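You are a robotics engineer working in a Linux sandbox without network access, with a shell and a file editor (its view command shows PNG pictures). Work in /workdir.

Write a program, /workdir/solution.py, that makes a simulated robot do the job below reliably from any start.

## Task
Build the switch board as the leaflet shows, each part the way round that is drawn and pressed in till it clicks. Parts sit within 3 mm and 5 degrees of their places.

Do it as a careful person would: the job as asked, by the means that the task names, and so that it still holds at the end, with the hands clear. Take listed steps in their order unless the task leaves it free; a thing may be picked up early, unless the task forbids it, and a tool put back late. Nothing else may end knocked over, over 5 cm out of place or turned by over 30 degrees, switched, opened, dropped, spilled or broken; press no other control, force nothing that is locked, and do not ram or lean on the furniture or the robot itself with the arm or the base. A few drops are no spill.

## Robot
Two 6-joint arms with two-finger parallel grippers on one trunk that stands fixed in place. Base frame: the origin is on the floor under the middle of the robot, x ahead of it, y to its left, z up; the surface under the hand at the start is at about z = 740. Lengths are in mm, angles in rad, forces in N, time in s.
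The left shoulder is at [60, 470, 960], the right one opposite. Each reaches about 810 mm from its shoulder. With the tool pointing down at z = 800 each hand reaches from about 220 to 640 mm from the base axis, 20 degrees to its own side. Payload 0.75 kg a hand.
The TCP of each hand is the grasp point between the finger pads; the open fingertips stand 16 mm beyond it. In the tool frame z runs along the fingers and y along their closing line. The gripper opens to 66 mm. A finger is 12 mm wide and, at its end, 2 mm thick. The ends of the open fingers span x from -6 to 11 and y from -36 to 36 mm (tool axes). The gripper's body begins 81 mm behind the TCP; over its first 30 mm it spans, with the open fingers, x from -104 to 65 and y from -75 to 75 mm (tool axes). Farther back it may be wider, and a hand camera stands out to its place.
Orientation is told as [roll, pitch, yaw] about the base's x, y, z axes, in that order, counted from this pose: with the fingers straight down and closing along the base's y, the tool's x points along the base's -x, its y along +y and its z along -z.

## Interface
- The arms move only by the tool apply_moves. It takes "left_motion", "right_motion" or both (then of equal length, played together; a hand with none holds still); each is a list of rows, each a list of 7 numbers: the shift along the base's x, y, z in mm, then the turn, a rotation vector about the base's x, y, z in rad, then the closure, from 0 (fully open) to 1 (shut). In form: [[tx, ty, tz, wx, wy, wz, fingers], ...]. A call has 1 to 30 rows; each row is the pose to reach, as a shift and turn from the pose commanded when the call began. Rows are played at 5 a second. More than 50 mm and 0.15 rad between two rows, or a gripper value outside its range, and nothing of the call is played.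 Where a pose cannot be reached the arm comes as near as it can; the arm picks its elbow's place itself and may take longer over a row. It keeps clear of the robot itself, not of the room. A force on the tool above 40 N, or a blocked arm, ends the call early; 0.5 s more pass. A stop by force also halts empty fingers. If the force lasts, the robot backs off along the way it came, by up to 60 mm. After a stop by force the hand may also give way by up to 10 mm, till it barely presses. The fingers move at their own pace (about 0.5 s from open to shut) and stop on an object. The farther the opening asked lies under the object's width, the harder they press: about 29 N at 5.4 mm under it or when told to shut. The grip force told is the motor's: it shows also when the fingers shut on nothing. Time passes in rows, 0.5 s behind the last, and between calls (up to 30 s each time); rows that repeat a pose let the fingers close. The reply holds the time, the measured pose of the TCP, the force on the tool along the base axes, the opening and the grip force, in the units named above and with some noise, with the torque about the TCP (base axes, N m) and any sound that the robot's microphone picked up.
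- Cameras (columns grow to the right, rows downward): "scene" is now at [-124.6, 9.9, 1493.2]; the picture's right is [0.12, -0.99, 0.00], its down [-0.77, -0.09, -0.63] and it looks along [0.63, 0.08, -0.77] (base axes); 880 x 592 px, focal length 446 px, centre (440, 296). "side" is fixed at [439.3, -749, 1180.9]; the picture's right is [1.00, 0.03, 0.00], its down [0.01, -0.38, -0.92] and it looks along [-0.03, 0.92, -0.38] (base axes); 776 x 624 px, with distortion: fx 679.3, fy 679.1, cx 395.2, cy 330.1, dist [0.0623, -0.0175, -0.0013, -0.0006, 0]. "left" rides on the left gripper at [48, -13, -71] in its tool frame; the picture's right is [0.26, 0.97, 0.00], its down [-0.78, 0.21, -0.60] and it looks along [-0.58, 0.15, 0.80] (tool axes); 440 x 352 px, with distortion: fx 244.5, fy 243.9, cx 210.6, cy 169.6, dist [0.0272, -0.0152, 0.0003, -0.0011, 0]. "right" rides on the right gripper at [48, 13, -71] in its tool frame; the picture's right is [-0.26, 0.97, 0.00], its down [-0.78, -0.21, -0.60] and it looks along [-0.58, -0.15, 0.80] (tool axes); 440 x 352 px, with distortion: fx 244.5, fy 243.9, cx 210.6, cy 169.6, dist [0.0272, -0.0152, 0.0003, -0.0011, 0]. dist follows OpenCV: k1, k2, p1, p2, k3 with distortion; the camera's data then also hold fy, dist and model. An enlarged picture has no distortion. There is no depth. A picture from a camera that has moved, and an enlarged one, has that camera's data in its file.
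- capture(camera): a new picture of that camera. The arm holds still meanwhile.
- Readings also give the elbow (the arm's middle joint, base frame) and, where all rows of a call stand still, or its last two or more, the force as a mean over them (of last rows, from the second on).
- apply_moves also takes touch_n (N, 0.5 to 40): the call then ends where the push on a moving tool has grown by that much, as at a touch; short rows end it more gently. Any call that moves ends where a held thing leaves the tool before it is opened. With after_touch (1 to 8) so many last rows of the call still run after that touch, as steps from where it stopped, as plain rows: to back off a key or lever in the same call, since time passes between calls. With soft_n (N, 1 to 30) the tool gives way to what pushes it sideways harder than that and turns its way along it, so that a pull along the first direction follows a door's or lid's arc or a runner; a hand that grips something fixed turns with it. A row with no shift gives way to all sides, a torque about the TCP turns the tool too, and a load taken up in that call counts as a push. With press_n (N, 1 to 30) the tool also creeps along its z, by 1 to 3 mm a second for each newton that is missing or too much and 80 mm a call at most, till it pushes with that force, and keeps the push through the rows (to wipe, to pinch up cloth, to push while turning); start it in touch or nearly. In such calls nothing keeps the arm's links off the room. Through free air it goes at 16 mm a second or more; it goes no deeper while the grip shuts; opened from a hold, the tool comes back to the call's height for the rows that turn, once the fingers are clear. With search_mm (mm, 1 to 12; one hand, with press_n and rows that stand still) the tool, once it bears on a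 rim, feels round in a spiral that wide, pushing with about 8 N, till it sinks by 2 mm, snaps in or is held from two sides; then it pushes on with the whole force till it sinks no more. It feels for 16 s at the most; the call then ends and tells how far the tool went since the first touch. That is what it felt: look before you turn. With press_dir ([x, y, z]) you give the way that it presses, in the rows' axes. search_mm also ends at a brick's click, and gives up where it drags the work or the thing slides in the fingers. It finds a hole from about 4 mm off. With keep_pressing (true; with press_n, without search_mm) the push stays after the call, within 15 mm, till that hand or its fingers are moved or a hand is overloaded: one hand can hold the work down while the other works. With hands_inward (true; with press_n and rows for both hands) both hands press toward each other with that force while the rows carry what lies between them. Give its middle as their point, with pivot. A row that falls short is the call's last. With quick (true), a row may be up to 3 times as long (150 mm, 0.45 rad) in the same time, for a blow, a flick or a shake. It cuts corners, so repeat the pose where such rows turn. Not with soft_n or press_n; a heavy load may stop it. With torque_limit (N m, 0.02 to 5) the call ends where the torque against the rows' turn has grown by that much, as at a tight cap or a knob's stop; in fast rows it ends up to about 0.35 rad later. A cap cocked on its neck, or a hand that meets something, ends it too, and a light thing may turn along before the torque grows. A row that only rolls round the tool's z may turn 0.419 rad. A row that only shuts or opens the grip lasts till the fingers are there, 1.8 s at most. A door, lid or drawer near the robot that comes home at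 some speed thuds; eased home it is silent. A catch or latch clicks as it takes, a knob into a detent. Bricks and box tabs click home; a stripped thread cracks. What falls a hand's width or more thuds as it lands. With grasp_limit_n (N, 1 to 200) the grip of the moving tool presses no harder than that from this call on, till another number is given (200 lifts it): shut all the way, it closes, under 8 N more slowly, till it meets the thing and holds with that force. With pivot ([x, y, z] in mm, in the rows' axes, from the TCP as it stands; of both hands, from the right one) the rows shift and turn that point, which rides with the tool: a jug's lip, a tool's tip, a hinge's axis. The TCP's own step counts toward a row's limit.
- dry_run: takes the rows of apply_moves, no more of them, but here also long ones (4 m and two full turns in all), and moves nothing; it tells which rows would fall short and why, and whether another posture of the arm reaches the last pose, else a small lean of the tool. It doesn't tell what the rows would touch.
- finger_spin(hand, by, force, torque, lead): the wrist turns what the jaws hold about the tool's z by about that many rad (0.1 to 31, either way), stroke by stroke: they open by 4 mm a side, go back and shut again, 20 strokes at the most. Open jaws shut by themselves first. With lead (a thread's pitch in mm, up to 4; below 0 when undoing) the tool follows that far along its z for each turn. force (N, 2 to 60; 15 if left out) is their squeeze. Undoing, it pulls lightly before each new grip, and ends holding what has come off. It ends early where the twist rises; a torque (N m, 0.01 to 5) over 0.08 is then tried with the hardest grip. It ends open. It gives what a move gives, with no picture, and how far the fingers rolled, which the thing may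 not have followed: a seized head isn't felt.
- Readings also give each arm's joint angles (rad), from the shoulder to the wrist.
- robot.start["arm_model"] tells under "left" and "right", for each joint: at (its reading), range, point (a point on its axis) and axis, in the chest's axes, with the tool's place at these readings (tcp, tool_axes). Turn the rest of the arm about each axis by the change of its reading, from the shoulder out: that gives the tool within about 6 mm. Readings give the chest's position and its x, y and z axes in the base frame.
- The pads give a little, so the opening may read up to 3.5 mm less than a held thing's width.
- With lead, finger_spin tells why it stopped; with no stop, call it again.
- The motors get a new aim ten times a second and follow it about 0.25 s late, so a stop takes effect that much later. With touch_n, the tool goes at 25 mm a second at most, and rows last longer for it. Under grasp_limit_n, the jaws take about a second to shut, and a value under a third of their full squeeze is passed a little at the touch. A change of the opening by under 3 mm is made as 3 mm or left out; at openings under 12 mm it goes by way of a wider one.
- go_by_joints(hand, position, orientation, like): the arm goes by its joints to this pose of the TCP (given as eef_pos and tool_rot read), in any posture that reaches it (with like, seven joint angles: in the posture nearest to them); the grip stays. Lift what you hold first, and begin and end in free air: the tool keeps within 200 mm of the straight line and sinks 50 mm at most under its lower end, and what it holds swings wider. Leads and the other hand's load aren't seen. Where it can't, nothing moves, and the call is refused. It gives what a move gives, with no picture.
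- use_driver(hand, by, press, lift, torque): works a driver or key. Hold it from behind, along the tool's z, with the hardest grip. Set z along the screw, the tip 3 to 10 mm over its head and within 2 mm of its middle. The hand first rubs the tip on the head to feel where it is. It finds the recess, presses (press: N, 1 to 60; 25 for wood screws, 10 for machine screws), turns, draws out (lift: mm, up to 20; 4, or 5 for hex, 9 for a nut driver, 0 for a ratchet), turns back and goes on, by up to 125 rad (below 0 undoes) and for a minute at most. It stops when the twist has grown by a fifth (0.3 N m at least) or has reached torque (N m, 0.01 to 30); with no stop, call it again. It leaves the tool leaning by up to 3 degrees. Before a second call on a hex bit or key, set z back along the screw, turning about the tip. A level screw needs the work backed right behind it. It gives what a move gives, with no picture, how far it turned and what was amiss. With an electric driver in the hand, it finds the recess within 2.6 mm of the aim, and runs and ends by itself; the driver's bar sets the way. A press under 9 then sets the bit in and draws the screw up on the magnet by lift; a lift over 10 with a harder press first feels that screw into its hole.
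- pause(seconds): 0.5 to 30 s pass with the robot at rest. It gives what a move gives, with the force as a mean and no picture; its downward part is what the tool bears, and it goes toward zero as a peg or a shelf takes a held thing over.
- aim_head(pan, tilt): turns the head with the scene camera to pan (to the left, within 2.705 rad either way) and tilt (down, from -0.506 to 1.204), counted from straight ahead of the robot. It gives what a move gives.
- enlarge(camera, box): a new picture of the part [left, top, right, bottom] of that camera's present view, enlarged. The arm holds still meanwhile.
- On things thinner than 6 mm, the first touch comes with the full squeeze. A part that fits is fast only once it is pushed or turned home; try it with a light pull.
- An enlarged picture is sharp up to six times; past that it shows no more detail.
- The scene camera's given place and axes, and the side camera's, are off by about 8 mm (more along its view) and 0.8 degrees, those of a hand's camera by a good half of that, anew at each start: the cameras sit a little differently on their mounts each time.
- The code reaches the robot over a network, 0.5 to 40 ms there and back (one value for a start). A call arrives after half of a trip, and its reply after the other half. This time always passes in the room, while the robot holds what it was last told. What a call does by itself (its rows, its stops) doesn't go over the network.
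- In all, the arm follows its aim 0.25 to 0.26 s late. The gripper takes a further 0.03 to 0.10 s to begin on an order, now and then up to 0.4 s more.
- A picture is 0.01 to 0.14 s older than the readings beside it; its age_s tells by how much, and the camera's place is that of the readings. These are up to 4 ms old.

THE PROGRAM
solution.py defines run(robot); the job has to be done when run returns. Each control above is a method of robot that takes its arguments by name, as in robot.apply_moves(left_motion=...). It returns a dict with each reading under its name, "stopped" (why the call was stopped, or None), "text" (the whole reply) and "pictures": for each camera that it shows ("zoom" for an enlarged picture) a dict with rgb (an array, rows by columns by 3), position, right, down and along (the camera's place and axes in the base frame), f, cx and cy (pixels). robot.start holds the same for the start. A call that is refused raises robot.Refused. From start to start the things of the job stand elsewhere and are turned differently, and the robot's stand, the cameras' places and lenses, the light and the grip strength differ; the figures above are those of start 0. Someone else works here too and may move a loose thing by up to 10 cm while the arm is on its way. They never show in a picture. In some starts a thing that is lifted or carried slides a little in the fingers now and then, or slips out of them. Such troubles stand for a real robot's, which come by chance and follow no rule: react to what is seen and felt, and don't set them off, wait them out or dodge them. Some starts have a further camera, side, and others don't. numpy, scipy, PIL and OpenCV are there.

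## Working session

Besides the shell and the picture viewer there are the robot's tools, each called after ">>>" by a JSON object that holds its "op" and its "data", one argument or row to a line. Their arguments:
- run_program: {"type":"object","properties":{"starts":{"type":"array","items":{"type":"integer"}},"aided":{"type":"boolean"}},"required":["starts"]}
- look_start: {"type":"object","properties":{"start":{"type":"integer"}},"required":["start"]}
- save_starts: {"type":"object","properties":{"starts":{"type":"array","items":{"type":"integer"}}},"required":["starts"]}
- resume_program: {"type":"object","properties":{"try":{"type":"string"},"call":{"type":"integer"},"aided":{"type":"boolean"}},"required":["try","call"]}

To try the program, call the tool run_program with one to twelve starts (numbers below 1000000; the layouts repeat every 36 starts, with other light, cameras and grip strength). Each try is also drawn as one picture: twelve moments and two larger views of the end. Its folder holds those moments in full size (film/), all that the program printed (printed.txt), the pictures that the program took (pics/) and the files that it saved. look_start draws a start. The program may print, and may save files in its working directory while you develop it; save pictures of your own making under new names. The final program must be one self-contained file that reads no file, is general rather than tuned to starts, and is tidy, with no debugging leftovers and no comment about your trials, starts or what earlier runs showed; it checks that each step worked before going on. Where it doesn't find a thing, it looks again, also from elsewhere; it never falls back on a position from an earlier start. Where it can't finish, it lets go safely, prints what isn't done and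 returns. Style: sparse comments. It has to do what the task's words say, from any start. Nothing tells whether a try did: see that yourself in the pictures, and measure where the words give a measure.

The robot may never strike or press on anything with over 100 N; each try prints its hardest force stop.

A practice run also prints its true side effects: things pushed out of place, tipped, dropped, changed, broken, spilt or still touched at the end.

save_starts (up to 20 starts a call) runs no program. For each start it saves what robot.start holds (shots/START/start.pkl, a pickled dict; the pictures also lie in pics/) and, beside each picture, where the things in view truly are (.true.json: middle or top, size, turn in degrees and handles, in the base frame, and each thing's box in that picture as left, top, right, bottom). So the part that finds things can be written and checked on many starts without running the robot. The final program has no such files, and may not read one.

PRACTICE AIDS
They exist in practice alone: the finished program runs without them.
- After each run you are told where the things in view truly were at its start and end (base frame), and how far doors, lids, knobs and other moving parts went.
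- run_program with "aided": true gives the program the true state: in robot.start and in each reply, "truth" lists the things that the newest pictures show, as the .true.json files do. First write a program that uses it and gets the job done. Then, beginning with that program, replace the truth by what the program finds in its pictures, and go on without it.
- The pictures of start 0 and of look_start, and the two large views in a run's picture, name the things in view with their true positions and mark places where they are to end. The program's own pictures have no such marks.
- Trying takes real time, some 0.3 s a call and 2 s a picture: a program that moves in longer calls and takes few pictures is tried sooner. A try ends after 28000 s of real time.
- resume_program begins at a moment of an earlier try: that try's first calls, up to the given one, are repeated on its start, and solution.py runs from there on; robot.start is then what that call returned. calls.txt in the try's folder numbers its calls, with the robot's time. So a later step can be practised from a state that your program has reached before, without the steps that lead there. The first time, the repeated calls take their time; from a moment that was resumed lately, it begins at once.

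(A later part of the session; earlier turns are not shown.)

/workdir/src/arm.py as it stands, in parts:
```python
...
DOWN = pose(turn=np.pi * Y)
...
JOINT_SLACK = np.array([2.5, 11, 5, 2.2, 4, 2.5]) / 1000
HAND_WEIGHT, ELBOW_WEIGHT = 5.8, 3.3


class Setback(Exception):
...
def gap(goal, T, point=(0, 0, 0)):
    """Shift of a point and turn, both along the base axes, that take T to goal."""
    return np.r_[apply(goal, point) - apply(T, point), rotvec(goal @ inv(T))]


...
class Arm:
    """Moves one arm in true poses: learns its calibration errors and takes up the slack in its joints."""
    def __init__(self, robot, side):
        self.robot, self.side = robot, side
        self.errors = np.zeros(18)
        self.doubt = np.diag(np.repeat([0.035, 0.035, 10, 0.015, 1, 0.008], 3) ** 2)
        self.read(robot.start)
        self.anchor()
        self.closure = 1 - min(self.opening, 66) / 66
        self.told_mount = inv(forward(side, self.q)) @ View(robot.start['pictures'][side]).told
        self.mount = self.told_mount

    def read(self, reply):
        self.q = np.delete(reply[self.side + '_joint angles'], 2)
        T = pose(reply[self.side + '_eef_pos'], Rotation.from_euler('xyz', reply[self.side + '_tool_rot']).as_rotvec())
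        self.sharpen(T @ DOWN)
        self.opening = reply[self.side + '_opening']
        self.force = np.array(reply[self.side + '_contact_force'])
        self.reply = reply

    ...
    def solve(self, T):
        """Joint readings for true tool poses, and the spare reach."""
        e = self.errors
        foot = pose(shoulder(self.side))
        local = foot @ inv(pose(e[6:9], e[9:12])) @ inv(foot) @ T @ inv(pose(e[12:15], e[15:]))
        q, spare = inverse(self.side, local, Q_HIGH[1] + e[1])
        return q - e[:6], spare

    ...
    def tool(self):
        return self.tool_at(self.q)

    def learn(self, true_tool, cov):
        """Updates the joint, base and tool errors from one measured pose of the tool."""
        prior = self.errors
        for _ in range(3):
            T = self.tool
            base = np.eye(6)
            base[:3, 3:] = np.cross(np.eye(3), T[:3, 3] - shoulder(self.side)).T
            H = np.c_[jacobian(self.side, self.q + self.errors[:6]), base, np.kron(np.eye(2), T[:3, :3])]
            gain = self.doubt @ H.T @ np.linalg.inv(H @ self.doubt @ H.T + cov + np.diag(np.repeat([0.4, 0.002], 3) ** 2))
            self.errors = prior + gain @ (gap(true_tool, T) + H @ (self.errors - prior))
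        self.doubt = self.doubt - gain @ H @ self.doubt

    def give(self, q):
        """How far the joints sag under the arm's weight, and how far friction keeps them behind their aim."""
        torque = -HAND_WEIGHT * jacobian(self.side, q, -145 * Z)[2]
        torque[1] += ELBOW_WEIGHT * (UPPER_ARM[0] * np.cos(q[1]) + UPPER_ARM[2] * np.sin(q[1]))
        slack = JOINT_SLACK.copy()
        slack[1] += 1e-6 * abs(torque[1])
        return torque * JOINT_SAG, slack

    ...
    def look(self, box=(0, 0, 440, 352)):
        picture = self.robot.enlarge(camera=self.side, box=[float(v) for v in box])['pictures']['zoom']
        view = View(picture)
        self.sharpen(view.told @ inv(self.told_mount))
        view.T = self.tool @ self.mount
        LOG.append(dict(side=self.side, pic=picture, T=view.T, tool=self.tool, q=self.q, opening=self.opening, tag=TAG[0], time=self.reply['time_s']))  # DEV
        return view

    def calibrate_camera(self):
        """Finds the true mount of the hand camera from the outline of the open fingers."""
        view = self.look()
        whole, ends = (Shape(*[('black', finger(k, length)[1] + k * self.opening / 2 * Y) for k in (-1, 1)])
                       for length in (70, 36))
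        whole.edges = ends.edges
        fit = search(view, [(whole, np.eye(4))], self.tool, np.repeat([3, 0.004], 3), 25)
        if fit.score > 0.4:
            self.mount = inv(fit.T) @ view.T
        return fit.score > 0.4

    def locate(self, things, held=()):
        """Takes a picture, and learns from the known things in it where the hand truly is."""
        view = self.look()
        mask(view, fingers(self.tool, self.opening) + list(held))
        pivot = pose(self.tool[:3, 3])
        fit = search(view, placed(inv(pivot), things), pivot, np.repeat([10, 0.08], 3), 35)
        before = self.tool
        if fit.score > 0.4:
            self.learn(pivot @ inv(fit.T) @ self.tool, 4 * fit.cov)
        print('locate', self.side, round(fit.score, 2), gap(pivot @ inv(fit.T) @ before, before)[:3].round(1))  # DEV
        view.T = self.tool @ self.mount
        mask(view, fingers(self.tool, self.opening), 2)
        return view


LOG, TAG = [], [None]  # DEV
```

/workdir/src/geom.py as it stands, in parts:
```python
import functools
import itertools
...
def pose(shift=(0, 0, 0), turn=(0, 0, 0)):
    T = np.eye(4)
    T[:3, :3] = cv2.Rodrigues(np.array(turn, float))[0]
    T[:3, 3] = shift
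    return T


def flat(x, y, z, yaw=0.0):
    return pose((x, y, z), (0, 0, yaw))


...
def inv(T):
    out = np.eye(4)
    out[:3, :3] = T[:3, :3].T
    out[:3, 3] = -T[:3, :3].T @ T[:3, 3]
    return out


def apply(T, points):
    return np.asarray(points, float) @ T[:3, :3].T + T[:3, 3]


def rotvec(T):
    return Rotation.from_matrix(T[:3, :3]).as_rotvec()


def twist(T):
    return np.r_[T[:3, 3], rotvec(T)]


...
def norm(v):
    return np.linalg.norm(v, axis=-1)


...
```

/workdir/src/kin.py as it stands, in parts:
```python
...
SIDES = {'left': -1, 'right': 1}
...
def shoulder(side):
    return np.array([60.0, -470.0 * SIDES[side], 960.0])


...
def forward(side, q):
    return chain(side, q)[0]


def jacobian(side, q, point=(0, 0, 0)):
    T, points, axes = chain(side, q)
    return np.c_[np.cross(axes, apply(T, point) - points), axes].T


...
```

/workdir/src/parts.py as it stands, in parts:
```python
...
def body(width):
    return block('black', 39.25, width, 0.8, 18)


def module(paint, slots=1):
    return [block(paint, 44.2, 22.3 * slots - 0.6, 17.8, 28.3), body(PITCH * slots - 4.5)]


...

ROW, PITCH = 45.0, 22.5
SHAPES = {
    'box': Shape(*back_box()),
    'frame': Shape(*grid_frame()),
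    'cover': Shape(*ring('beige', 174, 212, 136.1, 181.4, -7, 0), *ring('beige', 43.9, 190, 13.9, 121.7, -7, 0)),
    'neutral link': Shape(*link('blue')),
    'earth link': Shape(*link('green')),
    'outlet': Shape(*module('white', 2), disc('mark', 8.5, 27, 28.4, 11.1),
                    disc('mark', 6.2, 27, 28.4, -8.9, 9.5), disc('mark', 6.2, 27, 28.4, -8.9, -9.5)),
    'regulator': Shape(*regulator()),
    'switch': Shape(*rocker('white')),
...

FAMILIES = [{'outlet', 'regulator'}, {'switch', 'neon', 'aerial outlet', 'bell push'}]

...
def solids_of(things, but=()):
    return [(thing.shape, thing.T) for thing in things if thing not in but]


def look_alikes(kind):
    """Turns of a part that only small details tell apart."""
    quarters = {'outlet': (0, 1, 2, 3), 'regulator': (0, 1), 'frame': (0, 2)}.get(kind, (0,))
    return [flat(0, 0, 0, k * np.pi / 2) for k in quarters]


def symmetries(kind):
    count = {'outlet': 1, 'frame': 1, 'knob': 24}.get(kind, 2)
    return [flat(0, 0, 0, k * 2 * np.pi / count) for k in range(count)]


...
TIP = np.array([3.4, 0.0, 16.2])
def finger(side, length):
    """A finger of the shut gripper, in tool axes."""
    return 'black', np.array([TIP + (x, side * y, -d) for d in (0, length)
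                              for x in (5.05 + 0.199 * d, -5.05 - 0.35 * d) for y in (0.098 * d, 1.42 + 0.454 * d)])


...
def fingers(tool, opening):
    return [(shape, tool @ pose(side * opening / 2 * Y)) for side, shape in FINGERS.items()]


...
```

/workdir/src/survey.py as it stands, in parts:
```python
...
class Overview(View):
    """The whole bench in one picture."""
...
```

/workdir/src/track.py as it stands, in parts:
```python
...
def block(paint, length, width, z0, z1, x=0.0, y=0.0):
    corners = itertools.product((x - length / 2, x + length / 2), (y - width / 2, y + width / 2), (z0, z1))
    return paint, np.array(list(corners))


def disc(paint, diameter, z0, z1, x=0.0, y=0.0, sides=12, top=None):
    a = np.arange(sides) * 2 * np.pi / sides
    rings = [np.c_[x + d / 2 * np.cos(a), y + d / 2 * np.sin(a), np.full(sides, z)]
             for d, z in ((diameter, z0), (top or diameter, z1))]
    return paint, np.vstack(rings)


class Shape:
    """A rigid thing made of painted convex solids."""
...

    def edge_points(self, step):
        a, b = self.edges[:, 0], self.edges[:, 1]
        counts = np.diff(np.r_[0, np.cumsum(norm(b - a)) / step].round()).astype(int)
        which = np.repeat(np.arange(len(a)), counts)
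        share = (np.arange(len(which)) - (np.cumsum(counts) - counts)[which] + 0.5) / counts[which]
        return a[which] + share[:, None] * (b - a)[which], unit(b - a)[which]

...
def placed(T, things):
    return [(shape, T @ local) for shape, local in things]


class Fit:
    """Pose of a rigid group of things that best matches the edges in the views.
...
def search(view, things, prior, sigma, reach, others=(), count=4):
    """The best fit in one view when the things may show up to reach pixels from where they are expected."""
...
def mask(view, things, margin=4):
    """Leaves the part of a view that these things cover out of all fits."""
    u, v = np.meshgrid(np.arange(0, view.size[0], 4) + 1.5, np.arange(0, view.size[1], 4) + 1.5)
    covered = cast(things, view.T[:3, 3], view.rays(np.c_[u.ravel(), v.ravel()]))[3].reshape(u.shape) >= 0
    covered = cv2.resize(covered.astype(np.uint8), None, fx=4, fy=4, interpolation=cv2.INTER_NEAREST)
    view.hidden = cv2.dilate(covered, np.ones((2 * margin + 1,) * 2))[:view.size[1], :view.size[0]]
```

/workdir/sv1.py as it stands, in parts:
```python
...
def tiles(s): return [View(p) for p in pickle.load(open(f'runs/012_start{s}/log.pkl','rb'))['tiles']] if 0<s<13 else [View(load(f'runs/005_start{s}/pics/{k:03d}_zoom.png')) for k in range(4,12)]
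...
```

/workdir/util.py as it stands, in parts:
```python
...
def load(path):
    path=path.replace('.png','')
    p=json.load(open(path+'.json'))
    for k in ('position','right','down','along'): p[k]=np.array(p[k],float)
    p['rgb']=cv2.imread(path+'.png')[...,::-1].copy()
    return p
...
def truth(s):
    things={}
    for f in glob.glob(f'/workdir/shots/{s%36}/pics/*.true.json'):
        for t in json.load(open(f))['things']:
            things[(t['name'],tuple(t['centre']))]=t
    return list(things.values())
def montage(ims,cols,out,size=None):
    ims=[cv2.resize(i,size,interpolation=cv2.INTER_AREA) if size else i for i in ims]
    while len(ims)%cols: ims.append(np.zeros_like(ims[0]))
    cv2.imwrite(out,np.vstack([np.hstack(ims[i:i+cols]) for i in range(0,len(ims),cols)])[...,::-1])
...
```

```bash
cd /workdir && python3 -c "
from util import *
for s in range(36):
    f=[t for t in truth(s) if 'frame' in t['name']]
    print(s,[np.round(t['centre'][:2]).tolist() for t in f],end=' | ')
"; cat shots/0/pics/*scene*.true.json | head -c 1500; ls runs | tail -5; ls runs/012_start1
```

```text
0 [[589.0, 385.0]] | 1 [[585.0, 486.0]] | 2 [[578.0, 279.0]] | 3 [[584.0, 323.0]] | 4 [[580.0, 275.0]] | 5 [[528.0, 305.0]] | 6 [[609.0, 395.0]] | 7 [[565.0, 44.0]] | 8 [[634.0, 543.0]] | 9 [[530.0, 425.0]] | 10 [[577.0, 430.0]] | 11 [[597.0, 504.0]] | 12 [[614.0, 308.0]] | 13 [[630.0, 325.0]] | 14 [[629.0, 366.0]] | 15 [[530.0, 475.0]] | 16 [[530.0, 375.0]] | 17 [[528.0, 355.0]] | 18 [[613.0, 441.0]] | 19 [[540.0, 470.0]] | 20 [[572.0, 317.0]] | 21 [[580.0, 275.0]] | 22 [[596.0, 349.0]] | 23 [[580.0, 475.0]] | 24 [[626.0, 430.0]] | 25 [[530.0, 364.0]] | 26 [[588.0, 573.0]] | 27 [[530.0, 325.0]] | 28 [[611.0, 287.0]] | 29 [[580.0, 325.0]] | 30 [[687.0, 423.0]] | 31 [[632.0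, 385.0]] | 32 [[578.0, 329.0]] | 33 [[579.0, 330.0]] | 34 [[742.0, 251.0]] | 35 [[582.0, 292.0]] | {"time_s": 0.0, "things": [{"name": "neutral link", "centre": [389.0, 20.0, 751.0], "size": [50.0, 14.0, 22.0], "yaw": -92.0, "tilt": 0, "foot_top_z": [740.0, 762.0], "box": [453, 321, 479, 334]}, {"name": "earth link", "centre": [412.0, 95.0, 751.0], "size": [50.0, 14.0, 22.0], "yaw": -82.0, "tilt": 0, "foot_top_z": [740.0, 762.0], "box": [418, 309, 443, 320]}, {"name": "grid frame", "centre": [589.0, 385.0, 758.0], "size": [204.0, 166.0, 23.0], "yaw": 176.0, "tilt": 2, "foot_top_z": [744.0, 772.0], "box": [265, 209, 348, 278]}, {"name": "three-pin outlet", "centre": [436.0, 563.0, 754.0], "size": [44.0, 44.0, 29.0], "yaw": 136.0, "tilt": 0, "foot_top_z": [740.0, 769.0], "box": [200, 270, 231, 298]}, {"name": "three-pin outlet", "centre": [349.0, -67.0, 754.0], "size": [44.0, 44.0, 29.0], "yaw": 42.0, "tilt": 0, "foot_top_z": [740.0, 769.0], "box": [493, 330, 527, 363]}, {"name": "fan regulator", "centre": [351.0, 433.0, 759.0], "size": [44.0, 44.0, 39.0], "yaw": 107.0, "tilt": 0, "foot_top_z": [740.0, 779.0], "box": [245, 308, 273, 335]}, {"name": "light switch", "centre": [507.0, 570.0, 756.0], "size": [22.0, 44.0, 32.0], "yaw": 126.0, "tilt": 0, "foot_top_z": [740.0, 772.0], "box": [217, 248, 235, 271]}, {"name": "light switch", "centre": [344.0, 191.0, 756.0], "size": [22.0, 44.0, 32.0], "yaw": 39.0, "tilt": 0, "foot_top_z": [740.0, 772.0], "box": [364, 324, 389, 347]}, {"name": "light switch", "centre": [343.0, 4.0, 756.0], "size": [22.0, 44.0, 32.0], "yaw": -168.0, "ti012_start5
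012_start6
012_start7
012_start8
012_start9
calls.txt
film
film.png
log.pkl
pics
printed.txt
solution.py
```

```bash
cd /workdir && cat > an17.py <<'EOF'
from bundle import *
from plan import *
L=pickle.load(open('runs/012_start1/log.pkl','rb'))
for e in L['log']:
    if 'pic' in e: print(e['pic']['rgb'].shape,e['pic']['f']); break
print(L['start'].keys()); print(L['log'][0]['text'])
rows=[]
for s in range(1,13):
    L=pickle.load(open(f'runs/012_start{s}/log.pkl','rb'))
    r=[]
    for e in L['log']:
        if 'goal' in e:
            g=gap(forward(e['side'],e['q']),forward(e['side'],e['goal']),TIP); r.append(np.r_[g[:3],1000*(e['q']-e['goal'])])
    rows.append(r)
rows=np.array(rows); np.set_printoptions(precision=1)
for k in range(rows.shape[1]): print(k,rows[:,k].mean(0),rows[:,k].std(0))
EOF
python3 an17.py
```

```text
(351, 440, 3) 244.6
dict_keys(['stopped', 'text', 'time_s', 'left_eef_pos', 'left_tool_rot', 'left_contact_force', 'left_torque', 'left_opening', 'left_grip_force', 'left_joint angles', 'left_elbow', 'right_eef_pos', 'right_tool_rot', 'right_contact_force', 'right_torque', 'right_opening', 'right_grip_force', 'right_joint angles', 'right_elbow', 'chest position', 'chest axes', 'head pan, tilt', 'pictures', 'arm_model'])
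time_s: 3.2
left_eef_pos: [282.9, 598.5, 1045.4]
left_tool_rot: [-0.002, 0.0, 0.0]
left_contact_force: [9.5, 4.9, 5.0]
left_mean force: [9.45, 4.35, 5.06]
left_torque: [-0.11, 0.27, 0.04]
left_opening: 65.9
left_grip_force: 0.0
left_joint angles: [-0.524, -0.333, 0.0, 1.963, 0.0, 1.513, -0.524]
left_elbow: [24.0, 449.0, 1263.1]
right_eef_pos: [349.3, -55.4, 1006.7]
right_tool_rot: [-0.007, 0.01, 0.002]
right_contact_force: [-2.0, -2.9, -2.3]
right_mean force: [-1.84, -1.78, -1.77]
right_torque: [0.16, -0.12, -0.05]
right_opening: 65.9
right_grip_force: 0.0
right_joint angles: [0.96, 0.555, 0.0, 0.939, 0.005, 1.66, 0.956]
right_elbow: [179.9, -299.0, 1183.1]
left joints allow a turn about the tool's z of: [2.443, -3.491]
chest position: [-0.0, -0.0, 960.0]
chest axes: [[1.0, 0.0, 0.0], [0.0, 1.0, 0.0], [0.0, 0.0, 1.0]]
head pan, tilt: [0.354, 0.904]
0 [ 0.5 -0.7 -1.6  3.4  2.   3.5  0.3 -3.6  2.5] [0.9 0.7 0.9 3.2 3.5 3.8 2.  3.5 2.8]
1 [ 0.2 -0.3 -1.   0.6  3.9  0.1 -1.2 -0.4  1.2] [1.  1.  0.9 3.1 3.6 2.2 2.2 3.5 4.1]
2 [-0.7  1.4 -0.1 -0.4 -2.6  4.4 -2.   0.7  0.7] [1.4 1.9 1.2 4.3 5.3 8.  3.5 5.7 5.4]
3 [-0.  -0.5  0.6  0.7  0.1 -2.1 -0.4  1.4  3.1] [1.1 1.1 0.7 2.6 4.2 8.7 3.6 8.2 5.3]
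4 [-0.1 -0.6 -3.9  0.6 10.5 -5.8  3.   2.9 -2.8] [0.8 1.3 1.3 2.4 4.8 6.8 5.2 5.1 6.7]
5 [ 0.4  0.4  0.4 -1.  -1.1  1.1 -1.4 -1.5 -0.2] [0.4 0.5 1.3 0.9 2.8 3.3 4.4 3.3 5.6]
6 [ 0.1  0.   2.  -0.  -4.6  1.7 -1.5 -0.8  0.6] [0.5 0.6 0.9 1.4 1.9 3.8 4.1 4.2 5. ]
7 [ 0.2 -0.1  1.2  0.1 -2.5  0.6 -1.2 -0.8  1.9] [0.5 0.8 1.  1.7 2.2 2.2 4.9 3.4 5.7]
8 [-0.3 -0.4  0.5  0.3 -1.1  0.   2.6  0.1 -2. ] [0.6 0.6 0.8 1.8 1.5 2.2 5.4 4.5 5.3]
9 [-1.1  0.9 -4.4  0.2  7.5  0.7  1.3  1.8 -1.4] [0.6 0.9 0.8 1.5 1.  2.6 2.5 5.2 4.5]
10 [ 0.5 -0.3  0.8  0.1 -0.4 -1.5 -1.4  0.2  1.1] [0.6 0.6 0.8 1.  1.1 3.3 4.  3.9 5. ]
11 [  0.4  -0.3   2.2   4.5   5.  -11.7  -3.4  13.3   4. ] [1.1 0.9 1.1 6.  3.8 4.7 3.4 5.3 5.1]
12 [-0.7 -0.7 -0.5  0.9 -2.2  5.1 -2.  -2.6  1.7] [1.6 1.3 1.6 3.3 5.7 5.8 3.8 2.7 2.8]
13 [-0.  -0.1  0.5  0.2 -1.5  1.  -1.1 -0.3  1.8] [1.  1.2 1.3 2.5 4.7 6.7 5.1 6.1 4.1]
14 [ 0.5  0.7 -4.2 -0.1 11.9 -6.2  2.4  0.2 -3.3] [1.  0.7 1.1 1.8 2.5 5.6 8.9 4.8 9.1]
15 [ 0.  -0.  -0.1 -0.4  0.9 -1.6  2.7  2.1 -3.9] [0.9 0.6 0.9 1.3 2.3 5.6 5.8 4.2 6.7]
16 [-0.   0.1  3.3  0.4 -7.6  2.4 -1.2 -0.1  2. ] [0.6 0.6 0.9 1.4 2.  2.3 4.8 3.2 5.5]
17 [ 0.8  0.7  2.  -0.4 -2.7 -1.8  0.9 -0.7 -0.8] [0.5 0.4 0.7 1.3 1.2 2.5 4.6 3.9 5.6]
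18 [ 0.1 -0.3  0.6 -0.1 -1.6  0.7 -1.5  0.7  1.5] [0.3 0.5 0.7 0.9 1.9 2.2 5.5 3.2 6.5]
19 [-1.6 -1.6 -5.2 -0.1  8.   2.6  1.1  2.   0.7] [0.8 0.9 1.  1.2 1.8 3.3 3.5 4.3 4.6]
20 [ 0.4  0.4  0.4 -0.5 -0.1 -0.8  1.  -1.8 -1.9] [0.8 0.6 1.1 1.1 1.5 2.  4.7 4.4 6.1]
```

```bash
cd /workdir && python3 - <<'EOF'
import re
t=open('src/arm.py').read()
old=t[t.index('    def locate(self'):t.index('LOG, TAG = ')]
new='''    def locate(self, things, held=()):
        """Takes a picture, and learns from the known things in it where the hand truly is."""
        view = self.look()
        mask(view, fingers(self.tool, self.opening) + list(held))
        H = self.sensitivity()
        spread = H @ self.doubt @ H.T + np.diag(np.repeat([1.5, 0.007], 3) ** 2)
        sigma, pivot = 1.5 * np.sqrt(np.diag(spread)), pose(self.tool[:3, 3])
        reach = np.clip(2.5 * norm(sigma[:3]), 10, 80)
        fit = search(view, placed(inv(pivot), things), pivot, sigma, reach, count=2 + int(reach / 10))
        miss = gap(pivot @ inv(fit.T) @ self.tool, self.tool)
        self.located = fit.score > 0.4 and fit.count > 60 and miss @ np.linalg.solve(spread + 4 * fit.cov, miss) < 40
        print('locate', self.side, self.located, round(fit.score, 2), fit.count, round(reach), miss[:3].round(1), np.degrees(miss[3:]).round(1))  # DEV
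        if self.located:
            self.learn(pivot @ inv(fit.T) @ self.tool, 4 * fit.cov)
        view.T = self.tool @ self.mount
        mask(view, fingers(self.tool, self.opening), 2)
        return view


'''
t=t.replace(old,new)
old=t[t.index('    def learn(self'):t.index('    def give(self')]
new='''    def sensitivity(self):
        T, base = self.tool, np.eye(6)
        base[:3, 3:] = np.cross(np.eye(3), T[:3, 3] - shoulder(self.side)).T
        return np.c_[jacobian(self.side, self.q + self.errors[:6]), base, np.kron(np.eye(2), T[:3, :3])]

    def learn(self, true_tool, cov):
        """Updates the joint, base and tool errors from one measured pose of the tool."""
        prior = self.errors
        for _ in range(3):
            H = self.sensitivity()
            gain = self.doubt @ H.T @ np.linalg.inv(H @ self.doubt @ H.T + cov + np.diag(np.repeat([0.6, 0.003], 3) ** 2))
            self.errors = prior + gain @ (gap(true_tool, self.tool) + H @ (self.errors - prior))
        self.doubt = self.doubt - gain @ H @ self.doubt + 2e-4 * FIRST_DOUBT

'''
t=t.replace(old,new)
t=t.replace("self.doubt = np.diag(np.repeat([0.035, 0.035, 10, 0.015, 1, 0.008], 3) ** 2)","self.doubt = FIRST_DOUBT")
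t=t.replace("HAND_WEIGHT, ELBOW_WEIGHT = 5.8, 3.3\n","HAND_WEIGHT, ELBOW_WEIGHT = 5.8, 3.3\nFIRST_DOUBT = np.diag(np.repeat([0.035, 0.035, 12, 0.015, 1, 0.008], 3) ** 2)\n")
open('src/arm.py','w').write(t)
EOF
cat > an18.py <<'EOF'
from bundle import *
from plan import *
import time
class Rob:
    def enlarge(s,**k): return dict(pictures=dict(zoom=s.pic))
for s in map(int,sys.argv[1:]):
    L=pickle.load(open(f'runs/012_start{s}/log.pkl','rb')); w=pickle.load(open(f'tmp/w{s}.pkl','rb')); r=Rob(); r.start=L['start']; print('==',s,w.offset)
    for side in SIDES:
        a=Arm(r,side)
        for k,e in enumerate([e for e in L['log'] if 'pic' in e and e['side']==side]):
            r.pic=e['pic']; a.q=e['q']; a.opening=e['opening']
            if k==0: print('cal',a.calibrate_camera(),twist(inv(a.told_mount)@a.mount))
            a.locate(solids_of(w.things))
EOF
export OMP_NUM_THREADS=1 OPENBLAS_NUM_THREADS=1; time (python3 an18.py 1 2 3 4 5 6 > tmp/a.txt 2>&1 & python3 an18.py 7 8 9 10 11 12 > tmp/b.txt 2>&1; wait); cat tmp/a.txt tmp/b.txt | grep -v "cal True" | cut -c1-100
```

```text
== 1 [-10.55   2.24]
locate left True 0.52 951 80 [-8.9  7.2 -0.9] [2.4 0.6 1. ]
locate left True 0.66 949 19 [-1.6 -1.5  1. ] [0.1 0.1 0. ]
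locate left True 0.52 1012 17 [ 0.6  0.3 -0. ] [-0.  -0.3  0.2]
locate right True 0.61 662 80 [-10.6   4.9  -0. ] [ 0.4 -0.9 -1.3]
locate right True 0.44 1177 19 [-1.  -0.5 -0.4] [-0.1 -0.3 -0.3]
locate right True 0.5 1023 17 [-1.7  0.5  0.1] [ 0.1 -0.1  0. ]
== 2 [19.91  7.58]
locate left True 0.51 1243 80 [22.4  5.4 -1.2] [ 1.3 -2.   0.7]
locate left True 0.48 1468 19 [-6.9 -2.1  1. ] [-0.3  0.6 -0.1]
locate left True 0.49 1104 17 [ 0.5 -1.7  0.1] [ 0.1 -0.  -0.2]
locate right False 0.39 1167 80 [21.3  4.9 -1.8] [-2.4 -0.6  0.4]
locate right False 0.37 1525 80 [20.1 -2.2  1.5] [-2.   0.2  1.1]
locate right True 0.48 881 80 [20.1  7.5 -2.4] [-2.  -1.2  0.8]
== 3 [-3.74  4.42]
locate left True 0.63 1119 80 [-2.4  2.4 -0.1] [-0.7 -0.   1.4]
locate left True 0.56 1165 19 [-4.9 -2.3  0.2] [ 0.1  0.1 -0. ]
locate left True 0.54 824 17 [0.7 0.1 0.1] [0.2 0.1 0. ]
locate right True 0.65 1106 80 [-4.8 10.3 -2.3] [-2.  -4.8 -2.4]
locate right True 0.56 1179 19 [-3.4  2.   0. ] [-0.5 -0.1 -0. ]
locate right True 0.46 1013 17 [-2.8  2.9 -0.5] [0.3 0.  0.5]
== 4 [-3.73  6.9 ]
locate left True 0.7 1211 80 [-4.3  8.4  0.6] [-2.3  3.5  4. ]
locate left True 0.6 1425 19 [-1.6 -0.3  1.1] [-0.5 -0.2  0.1]
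locate left True 0.58 883 17 [ 0.5  1.2 -0. ] [-0.2 -0.7  0.2]
locate right True 0.51 1265 80 [-3.2  7.3 -1. ] [-1.6 -0.9  1.9]
locate right False 0.39 1364 19 [1.2 0.  0.4] [-0.1 -0.3  0.1]
locate right True 0.43 957 20 [-1.  -0.4  0. ] [-0.1 -0.3  0.1]
== 5 [8.39 4.06]
locate left True 0.54 1494 80 [6.4 2.1 6.1] [-1.3  1.3  2.2]
locate left True 0.58 1061 19 [-5.9  4.7 -1.5] [0.1 0.  0.1]
locate left True 0.49 1314 17 [ 1.5  0.3 -0.1] [ 0.8 -0.5  0.5]
locate right True 0.66 848 80 [6.2 0.3 0.5] [ 1.1  2.7 -2.5]
locate right True 0.4 1381 19 [ 0.3  0.7 -0.1] [-0.5 -0.2 -0.1]
locate right True 0.53 1035 17 [-0.2 -1.5 -1. ] [ 0.1 -0.  -0.3]
== 6 [ 7.78 16.74]
locate left True 0.61 1261 80 [ 5.5 15.4  0.3] [-2.4  0.8  3. ]
locate left True 0.66 1318 19 [-2.5 -0.4 -0.8] [-0.1  0.1  0. ]
locate left True 0.49 1059 17 [0.5 0.2 0.6] [-0.5 -0.1 -0.2]
locate right True 0.66 958 80 [ 9.3 20.  -1. ] [-0.6 -2.   0.3]
locate right True 0.44 1626 19 [ 0.4 -0.1  1.5] [-0.1  0.1  0. ]
locate right True 0.54 1125 17 [-2.6  2.1 -0.7] [ 0.3 -0.3  0.3]
== 7 [  6.67 -13.06]
locate left True 0.75 456 80 [ 7.1 -8.2 -2.9] [0.5 1.3 0.3]
locate left True 0.6 1208 19 [ 1.  -1.   1.2] [ 0.4 -0.2 -0. ]
locate left True 0.65 718 17 [ 0.5 -0.4  0.3] [ 0.2 -0.1  0.2]
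locate right True 0.54 964 80 [ 4.8 -8.8 -1. ] [ 0.9 -1.   1.6]
locate right True 0.67 1073 19 [-1.3  0.2 -0.2] [-0.1  0.  -0. ]
locate right True 0.53 1056 17 [-1.8  0.5  0.4] [ 0.1 -0.2  0.2]
== 8 [-4.62 13.34]
locate left True 0.54 1117 80 [-4.4 13.6 -1.3] [ 0.3 -0.6 -0.9]
locate left True 0.73 911 19 [ 1.4  0.4 -0.5] [-0.2  0.1 -0. ]
locate left True 0.52 966 17 [-0.6 -0.2 -0.4] [-0.5 -0.6 -0.2]
locate right True 0.76 583 80 [-1.3 10.6 -0.9] [1.  1.9 0.1]
locate right True 0.57 1264 19 [ 2.3 -0.6 -0.1] [-0.3 -0.3 -0.1]
locate right True 0.69 731 17 [-1.  -0.6 -0.6] [ 0.2 -0.1 -0.2]
== 9 [1.89 9.08]
locate left True 0.52 1135 80 [ 1.1  8.6 -0.9] [ 0.7 -1.  -0.7]
locate left True 0.64 1003 19 [ 1.1 -0.6 -0.6] [ 0.  -0.4  0. ]
locate left True 0.5 687 17 [-1.3 -1.4  0.5] [-0.3 -0.7 -0.1]
cal False [0. 0. 0. 0. 0. 0.]
locate right True 0.68 826 80 [ 16.    0.2 -15. ] [0.2 2.2 1. ]
locate right False 0.59 1045 19 [ 2.8 14.5  5.6] [0.1 0.3 0.4]
locate right True 0.63 1086 20 [-11.6  11.8  -1.7] [-0.1 -0.5 -0.4]
== 10 [ -5.99 -17.79]
locate left True 0.46 1149 80 [ -5.9 -19.5  -0.5] [-0.4 -0.9 -2.4]
locate left True 0.52 1500 19 [ 3.3  0.6 -0.7] [ 0.5 -0.7  0.2]
locate left False 0.3 785 17 [ 0.9  0.7 -0.4] [ 0.2  0.8 -0.3]
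locate right True 0.69 1287 80 [ -1.7 -19.9  -1.3] [-5.1 -2.3  3.7]
locate right True 0.47 1405 19 [-3.1  0.5  1.4] [ 0.  -0.1  0. ]
locate right True 0.49 874 17 [-0.9  0.7 -0.8] [0.1 0.1 0.1]
== 11 [ 7.06 -1.81]
locate left True 0.48 996 80 [ 0.5 -8.4  2.6] [-5.5 -0.   3.4]
locate left True 0.62 975 19 [-0.3  0.1 -1.9] [-0.  -0.6  0.2]
locate left True 0.51 1153 17 [-2.2  0.1  0.9] [-0.2  0.1 -0.3]
locate right True 0.57 693 80 [10.   0.1  0.4] [-2.9 -2.   6.3]
locate right True 0.41 1092 20 [ 1.6 -1.6 -1.2] [ 0.  -0.6 -0.1]
locate right True 0.57 900 17 [-2.2 -0.  -0.2] [-0.1 -0.3  0.2]
== 12 [ -2.93 -11.95]
locate left True 0.56 1377 80 [ -4.6 -10.9   4.3] [1.6 1.1 0.4]
locate left True 0.55 1253 19 [ 1.1  3.3 -0.8] [ 0.6 -0.6 -0. ]
locate left True 0.48 1109 17 [-0.1  1.  -0.5] [ 0.6 -0.5  0.4]
locate right True 0.74 1072 80 [  3.3 -12.8  -3. ] [-2.8 -1.6  2.5]
locate right True 0.5 1732 19 [-4.9  1.4  0.4] [-0.   0.2  0.1]
locate right True 0.6 773 17 [0.2 1.9 0.2] [-0.1  0.1 -0.2]
real	0m17.134s
user	0m29.788s
sys	0m0.798s
```

```bash
cd /workdir && cat > an19.py <<'EOF'
from bundle import *
from plan import *
class Rob:
    def enlarge(s,**k): return dict(pictures=dict(zoom=s.pic))
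ims=[]
for s in (1,4,9,10,11):
    L=pickle.load(open(f'runs/012_start{s}/log.pkl','rb')); r=Rob(); r.start=L['start']; print('==',s)
    for side in SIDES:
        for k,e in enumerate([e for e in L['log'] if 'pic' in e and e['side']==side]):
            a=Arm(r,side); r.pic=e['pic']; a.q=e['q']; a.opening=e['opening']
            ok=a.calibrate_camera(); D=a.mount@inv(a.told_mount); print(side,ok,apply(D,TIP)-TIP,np.degrees(rotvec(D)))
            if s==9: ims.append(cv2.resize(e['pic']['rgb'],(440,352)))
montage(ims,3,'tmp/m.png')
EOF
python3 an19.py
```

```text
== 1
left True [ 6.28  0.13 -5.2 ] [0.07 0.18 0.05]
left True [ 6.29  0.1  -5.18] [-0.02  0.12 -0.01]
left True [ 6.33  0.16 -5.36] [0.13 0.12 0.12]
right True [ 3.86  4.18 -2.24] [ 0.22  0.06 -0.32]
right True [ 3.83  4.24 -2.18] [ 0.27  0.03 -0.23]
right True [ 3.77  4.24 -2.06] [ 0.23 -0.13 -0.18]
== 4
left True [-0.73 -5.3   2.64] [ 0.13 -0.36 -0.26]
left True [-0.74 -5.29  2.66] [ 0.04 -0.4  -0.29]
left True [-0.71 -5.28  2.64] [ 0.12 -0.37 -0.24]
right True [-7.34  2.41  4.8 ] [-0.15 -0.15 -0.05]
right True [-7.41  2.35  4.83] [ 0.04 -0.31 -0.01]
right True [-7.32  2.32  4.83] [-0.   -0.15  0.03]
== 9
left True [-5.42  0.07  3.14] [ 0.1  -0.05 -0.11]
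left True [-5.39  0.07  3.08] [ 0.02  0.03 -0.12]
left True [-5.39  0.1   3.02] [ 0.04 -0.02 -0.14]
right False [ 0.  0. -0.] [0. 0. 0.]
right False [ 0.  0. -0.] [0. 0. 0.]
right False [ 0.  0. -0.] [0. 0. 0.]
== 10
left True [-1.81  0.4  13.46] [0.24 0.17 0.06]
left False [-0.  0. -0.] [0. 0. 0.]
left True [-1.84  0.43 13.44] [0.19 0.1  0.04]
right True [ 7.83 -0.05  2.67] [-0.05  0.14 -0.01]
right True [ 7.83 -0.04  2.69] [-0.    0.18 -0.  ]
right True [ 7.84 -0.04  2.66] [0.01 0.11 0.02]
== 11
left True [-1.62 -3.52  3.24] [ 0.09 -0.17  0.14]
left True [-1.64 -3.51  3.25] [-0.02 -0.25  0.08]
left True [-1.59 -3.52  3.19] [ 0.07 -0.14  0.11]
right True [-3.35 -0.27  3.79] [ 0.18 -0.52 -0.09]
right True [-3.31 -0.25  3.74] [ 0.15 -0.49 -0.1 ]
right True [-3.33 -0.28  3.75] [ 0.11 -0.54 -0.09]
```

View /workdir/tmp/m.png

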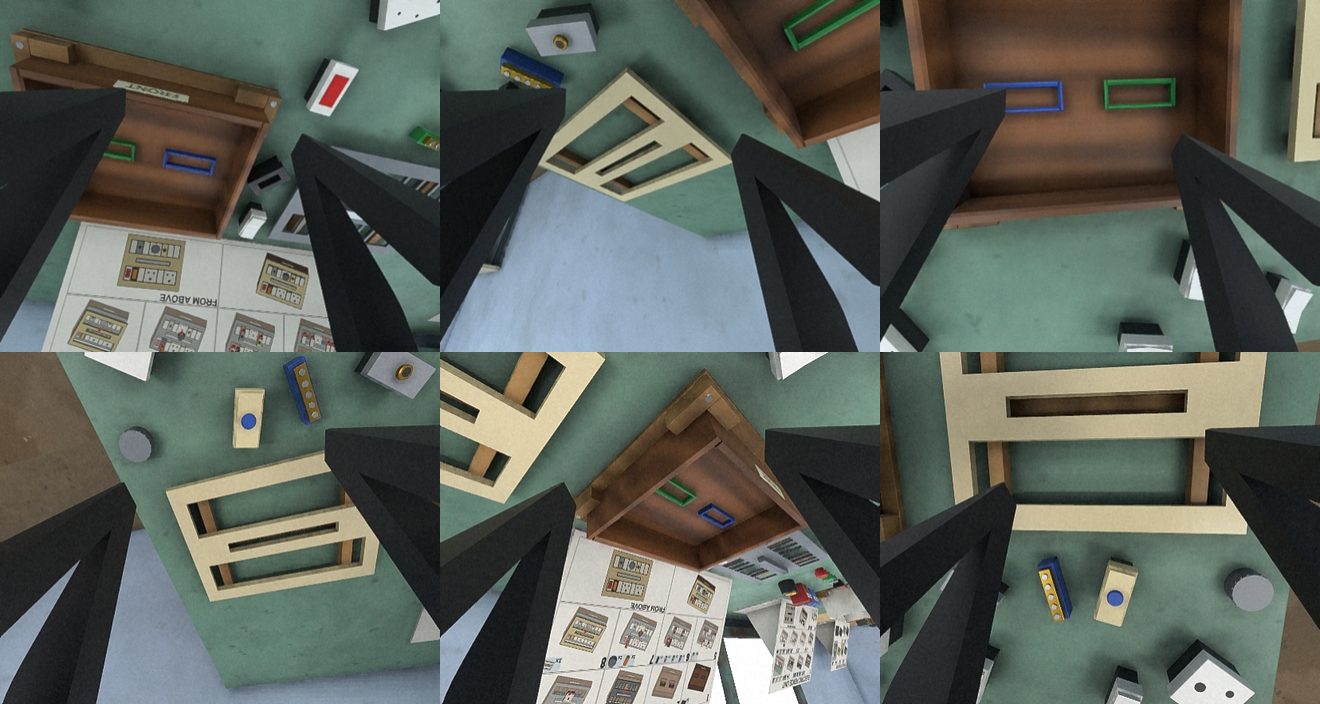

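```bash
cd /workdir && python3 - <<'EOF'
t=open('src/arm.py').read()
old=t[t.index('    def calibrate_camera(self'):t.index('    def locate(self')]
new='''    def calibrate_camera(self):
        """Finds the true mount of the hand camera from the outline of the open fingers."""
        view = self.look()
        view.T = self.told_mount
        whole, ends = ([('black', finger(k, length)[1] + k * self.opening / 2 * Y) for k in (-1, 1)] for length in (70, 36))
        tool, shape = flat(0, 0, 1000) @ DOWN, Shape(*whole).tracing(*ends)
        view.T = tool @ self.told_mount
        fit = max((search(view, [(shape, np.eye(4))], pose(depth * view.T[:3, 2]) @ tool, np.repeat([8, 0.006], 3), 55)
                   for depth in (-16, -8, 0, 8, 16)), key=lambda f: f.score)
        print('camera', self.side, round(fit.score, 2))  # DEV
        if fit.score > self.mount_score:
            self.mount, self.mount_score = inv(fit.T) @ view.T, fit.score

'''
t=t.replace(old,new).replace("        view.T = self.told_mount\n","")
t=t.replace("        self.mount = self.told_mount\n","        self.mount, self.mount_score = self.told_mount, 0.0\n")
t=t.replace("self.located = fit.score > 0.4","self.located = fit.score > 0.3")
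open('src/arm.py','w').write(t)
t=open('src/track.py').read()
t=t.replace('''    def edge_points(self, step):''','''    def tracing(self, *solids):
        """The same shape, to be fitted by the edges of these solids alone."""
        shape = copy.copy(self)
        shape.edges = Shape(*solids).edges
        return shape

    def edge_points(self, step):''')
open('src/track.py','w').write(t)
t=open('src/geom.py').read()
t=t.replace('import functools','import copy\nimport functools')
open('src/geom.py','w').write(t)
EOF
sed -i 's/for s in (1,4,9,10,11)/for s in (9,10,2)/' an19.py; time python3 an19.py | paste - - 
```

```text
== 9	camera left 0.51
left None [-5.43  0.07  3.15] [ 0.11 -0.05 -0.11]	camera left 0.55
left None [-5.39  0.07  3.09] [-0.    0.03 -0.14]	camera left 0.45
left None [-5.38  0.1   3.04] [ 0.04  0.   -0.15]	camera right 0.7
right None [-9.27 -7.95 13.52] [0.   0.03 0.19]	camera right 0.8
right None [-9.27 -7.94 13.5 ] [-0.03 -0.    0.19]	camera right 0.71
right None [-9.32 -7.91 13.6 ] [-0.09 -0.07  0.2 ]	== 10
camera left 0.55	left None [-1.79  0.39 13.46] [0.29 0.2  0.08]
camera left 0.47	left None [-1.81  0.4  13.41] [0.35 0.13 0.17]
camera left 0.67	left None [-1.83  0.43 13.45] [0.19 0.12 0.05]
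camera right 0.72	right None [ 7.84 -0.05  2.67] [-0.06  0.18 -0.02]
camera right 0.67	right None [ 7.85 -0.04  2.68] [ 0.01  0.23 -0.  ]
camera right 0.69	right None [ 7.84 -0.03  2.66] [0.05 0.14 0.05]
== 2	camera left 0.53
left None [ 0.9   2.2  -0.91] [-0.15 -0.16  0.16]	camera left 0.5
left None [ 0.9   2.26 -1.09] [-0.17 -0.25  0.23]	camera left 0.7
left None [ 0.91  2.3  -1.04] [-0.09 -0.19  0.26]	camera right 0.64
right None [-2.43  1.17 -0.21] [0.24 0.18 0.1 ]	camera right 0.6
right None [-2.42  1.15 -0.21] [0.27 0.15 0.04]	camera right 0.69
right None [-2.38  1.06 -0.22] [-0.05  0.01 -0.15]	
real	0m6.933s
user	0m7.105s
sys	0m0.172s
```

```bash
cd /workdir && df -h . | tail -1; du -sh runs; ls runs/012_start1/pics; cat runs/012_start1/calls.txt | head -20; grep -rh "heard" runs/*/printed.txt | sed 's/.*heard/heard/' | sort | uniq -c
```

```text
/dev/vda        252G  2.4G   79G   3% /
736M	runs
000_left.json
000_left.png
000_right.json
000_right.png
000_scene.json
000_scene.png
000_side.json
000_side.png
005_scene.json
005_scene.png
006_zoom.json
006_zoom.png
007_zoom.json
007_zoom.png
008_zoom.json
008_zoom.png
009_zoom.json
009_zoom.png
010_zoom.json
010_zoom.png
011_zoom.json
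011_zoom.png
012_zoom.json
012_zoom.png
013_zoom.json
013_zoom.png
015_zoom.json
015_zoom.png
018_zoom.json
018_zoom.png
020_zoom.json
020_zoom.png
032_zoom.json
032_zoom.png
035_zoom.json
035_zoom.png
037_zoom.json
037_zoom.png
1 3.2 s apply_moves
2 8.1 s apply_moves
3 9.4 s aim_head
4 9.4 s capture
5 9.4 s enlarge
6 9.4 s enlarge
7 9.5 s enlarge
8 9.5 s enlarge
9 9.5 s enlarge
10 9.6 s enlarge
11 9.6 s enlarge
12 9.6 s enlarge
13 13.8 s apply_moves
14 13.8 s enlarge
15 16.7 s apply_moves
16 16.7 s enlarge
17 21.7 s apply_moves
18 21.7 s enlarge
19 22.8 s apply_moves
20 24.3 s apply_moves
      3 heard: snap']
```

```bash
cd /workdir && python3 - <<'EOF'
t=open('src/parts.py').read()
t=t.replace('''    'outlet': Shape(*module('white', 2), disc('mark', 8.5, 27, 28.4, 11.1),
                    disc('mark', 6.2, 27, 28.4, -8.9, 9.5), disc('mark', 6.2, 27, 28.4, -8.9, -9.5)),
''','''    'outlet': Shape(*module('white', 2), *PIN_HOLES),
''')
t=t.replace('''ROW, PITCH = 45.0, 22.5
''','''ROW, PITCH = 45.0, 22.5
PIN_HOLES = [disc('mark', 8.5, 27, 28.4, 11.1)] + [disc('mark', 6.2, 27, 28.4, -8.9, y) for y in (-9.5, 9.5)]
''')
t=t.replace('''FAMILIES = [''','''TELLTALES = {
    'outlet': SHAPES['outlet'].tracing(*PIN_HOLES),
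    'regulator': SHAPES['regulator'].tracing(body(40.5)),
    'frame': SHAPES['frame'].tracing(block('steel', 41, 3.8, -4, 0, -ROW, -3 * PITCH)),
}
FAMILIES = [''')
t=t.replace("}\n\nTELLTALES","}\nTELLTALES")
t=t.replace('''def symmetries(kind):''','''def telltale_scores(view, thing, others):
    """How well the details that tell a part's way round show, for each of its look-alike turns."""
    marks, sigma = [(TELLTALES[thing.kind], np.eye(4))], np.repeat([0.02, 0.0002], 3)
    return np.array([Fit([view], marks, thing.T @ turn, sigma, others, reaches=(3,), spacing=2).score
                     for turn in look_alikes(thing.kind)])


def symmetries(kind):''')
open('src/parts.py','w').write(t)
EOF
cat > an20.py <<'EOF'
from sv1 import *
from plan import *
for s in map(int,sys.argv[1:]):
    w=pickle.load(open(f'tmp/w{s}.pkl','rb')); v=Overview(tiles(s),w.correction)
    print(s,*[f"{t.kind[:3]} {telltale_scores(v,t,solids_of(w.things,[t]))}" for t in w.things if t.kind in TELLTALES])
EOF
export OMP_NUM_THREADS=1 OPENBLAS_NUM_THREADS=1; time (python3 an20.py 0 1 2 3 4 5 6 > tmp/a.txt 2>&1 & python3 an20.py 7 8 9 10 11 12 13 30 > tmp/b.txt 2>&1; wait); cat tmp/a.txt tmp/b.txt
```

```text
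0 fra [0.74 0.  ] reg [0.57 0.22] out [0.86 0.11 0.   0.12] out [0.75 0.09 0.   0.11]
1 fra [0.69 0.01] reg [0.55 0.21] out [0.84 0.13 0.   0.13] out [0.89 0.11 0.   0.12]
2 fra [0.67 0.18] reg [0.6  0.27] out [0.95 0.1  0.   0.09] out [0.9  0.14 0.   0.14]
3 fra [0.91 0.01] reg [0.67 0.33] out [0.95 0.09 0.   0.09] out [0.86 0.14 0.   0.09]
4 fra [0.65 0.01] reg [0.51 0.33] out [0.91 0.14 0.   0.08] out [0.93 0.1  0.   0.08]
5 fra [0.66 0.07] reg [0.54 0.19] out [0.76 0.07 0.   0.08] out [0.8  0.13 0.   0.11]
6 fra [0.68 0.01] reg [0.51 0.21] out [0.82 0.09 0.   0.16] out [0.85 0.13 0.   0.1 ]
7 fra [0.85 0.01] reg [0.55 0.15] out [0.93 0.08 0.   0.11] out [0.94 0.1  0.   0.08]
8 fra [0.72 0.  ] reg [0.58 0.18] out [0.86 0.12 0.   0.08] out [0.85 0.15 0.   0.11]
9 fra [0.85 0.  ] reg [0.67 0.13] out [0.94 0.08 0.   0.1 ] out [0.87 0.1  0.   0.13]
10 fra [0.76 0.01] reg [0.64 0.29] out [0.89 0.1  0.   0.07] out [0.94 0.09 0.   0.09]
11 fra [0.88 0.02] reg [0.29 0.22] out [0.91 0.11 0.   0.1 ] out [0.87 0.08 0.   0.09]
12 fra [0.68 0.02] reg [0.61 0.1 ] out [0.95 0.11 0.   0.1 ] out [0.89 0.13 0.   0.09]
13 fra [0.65 0.  ] reg [0.36 0.11] out [0.91 0.1  0.   0.09] out [0.87 0.09 0.   0.11]
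30 fra [0.73 0.03] reg [0.43 0.21] out [0.91 0.09 0.   0.09] out [0.78 0.17 0.   0.09]
real	0m20.850s
user	0m35.904s
sys	0m2.637s
```

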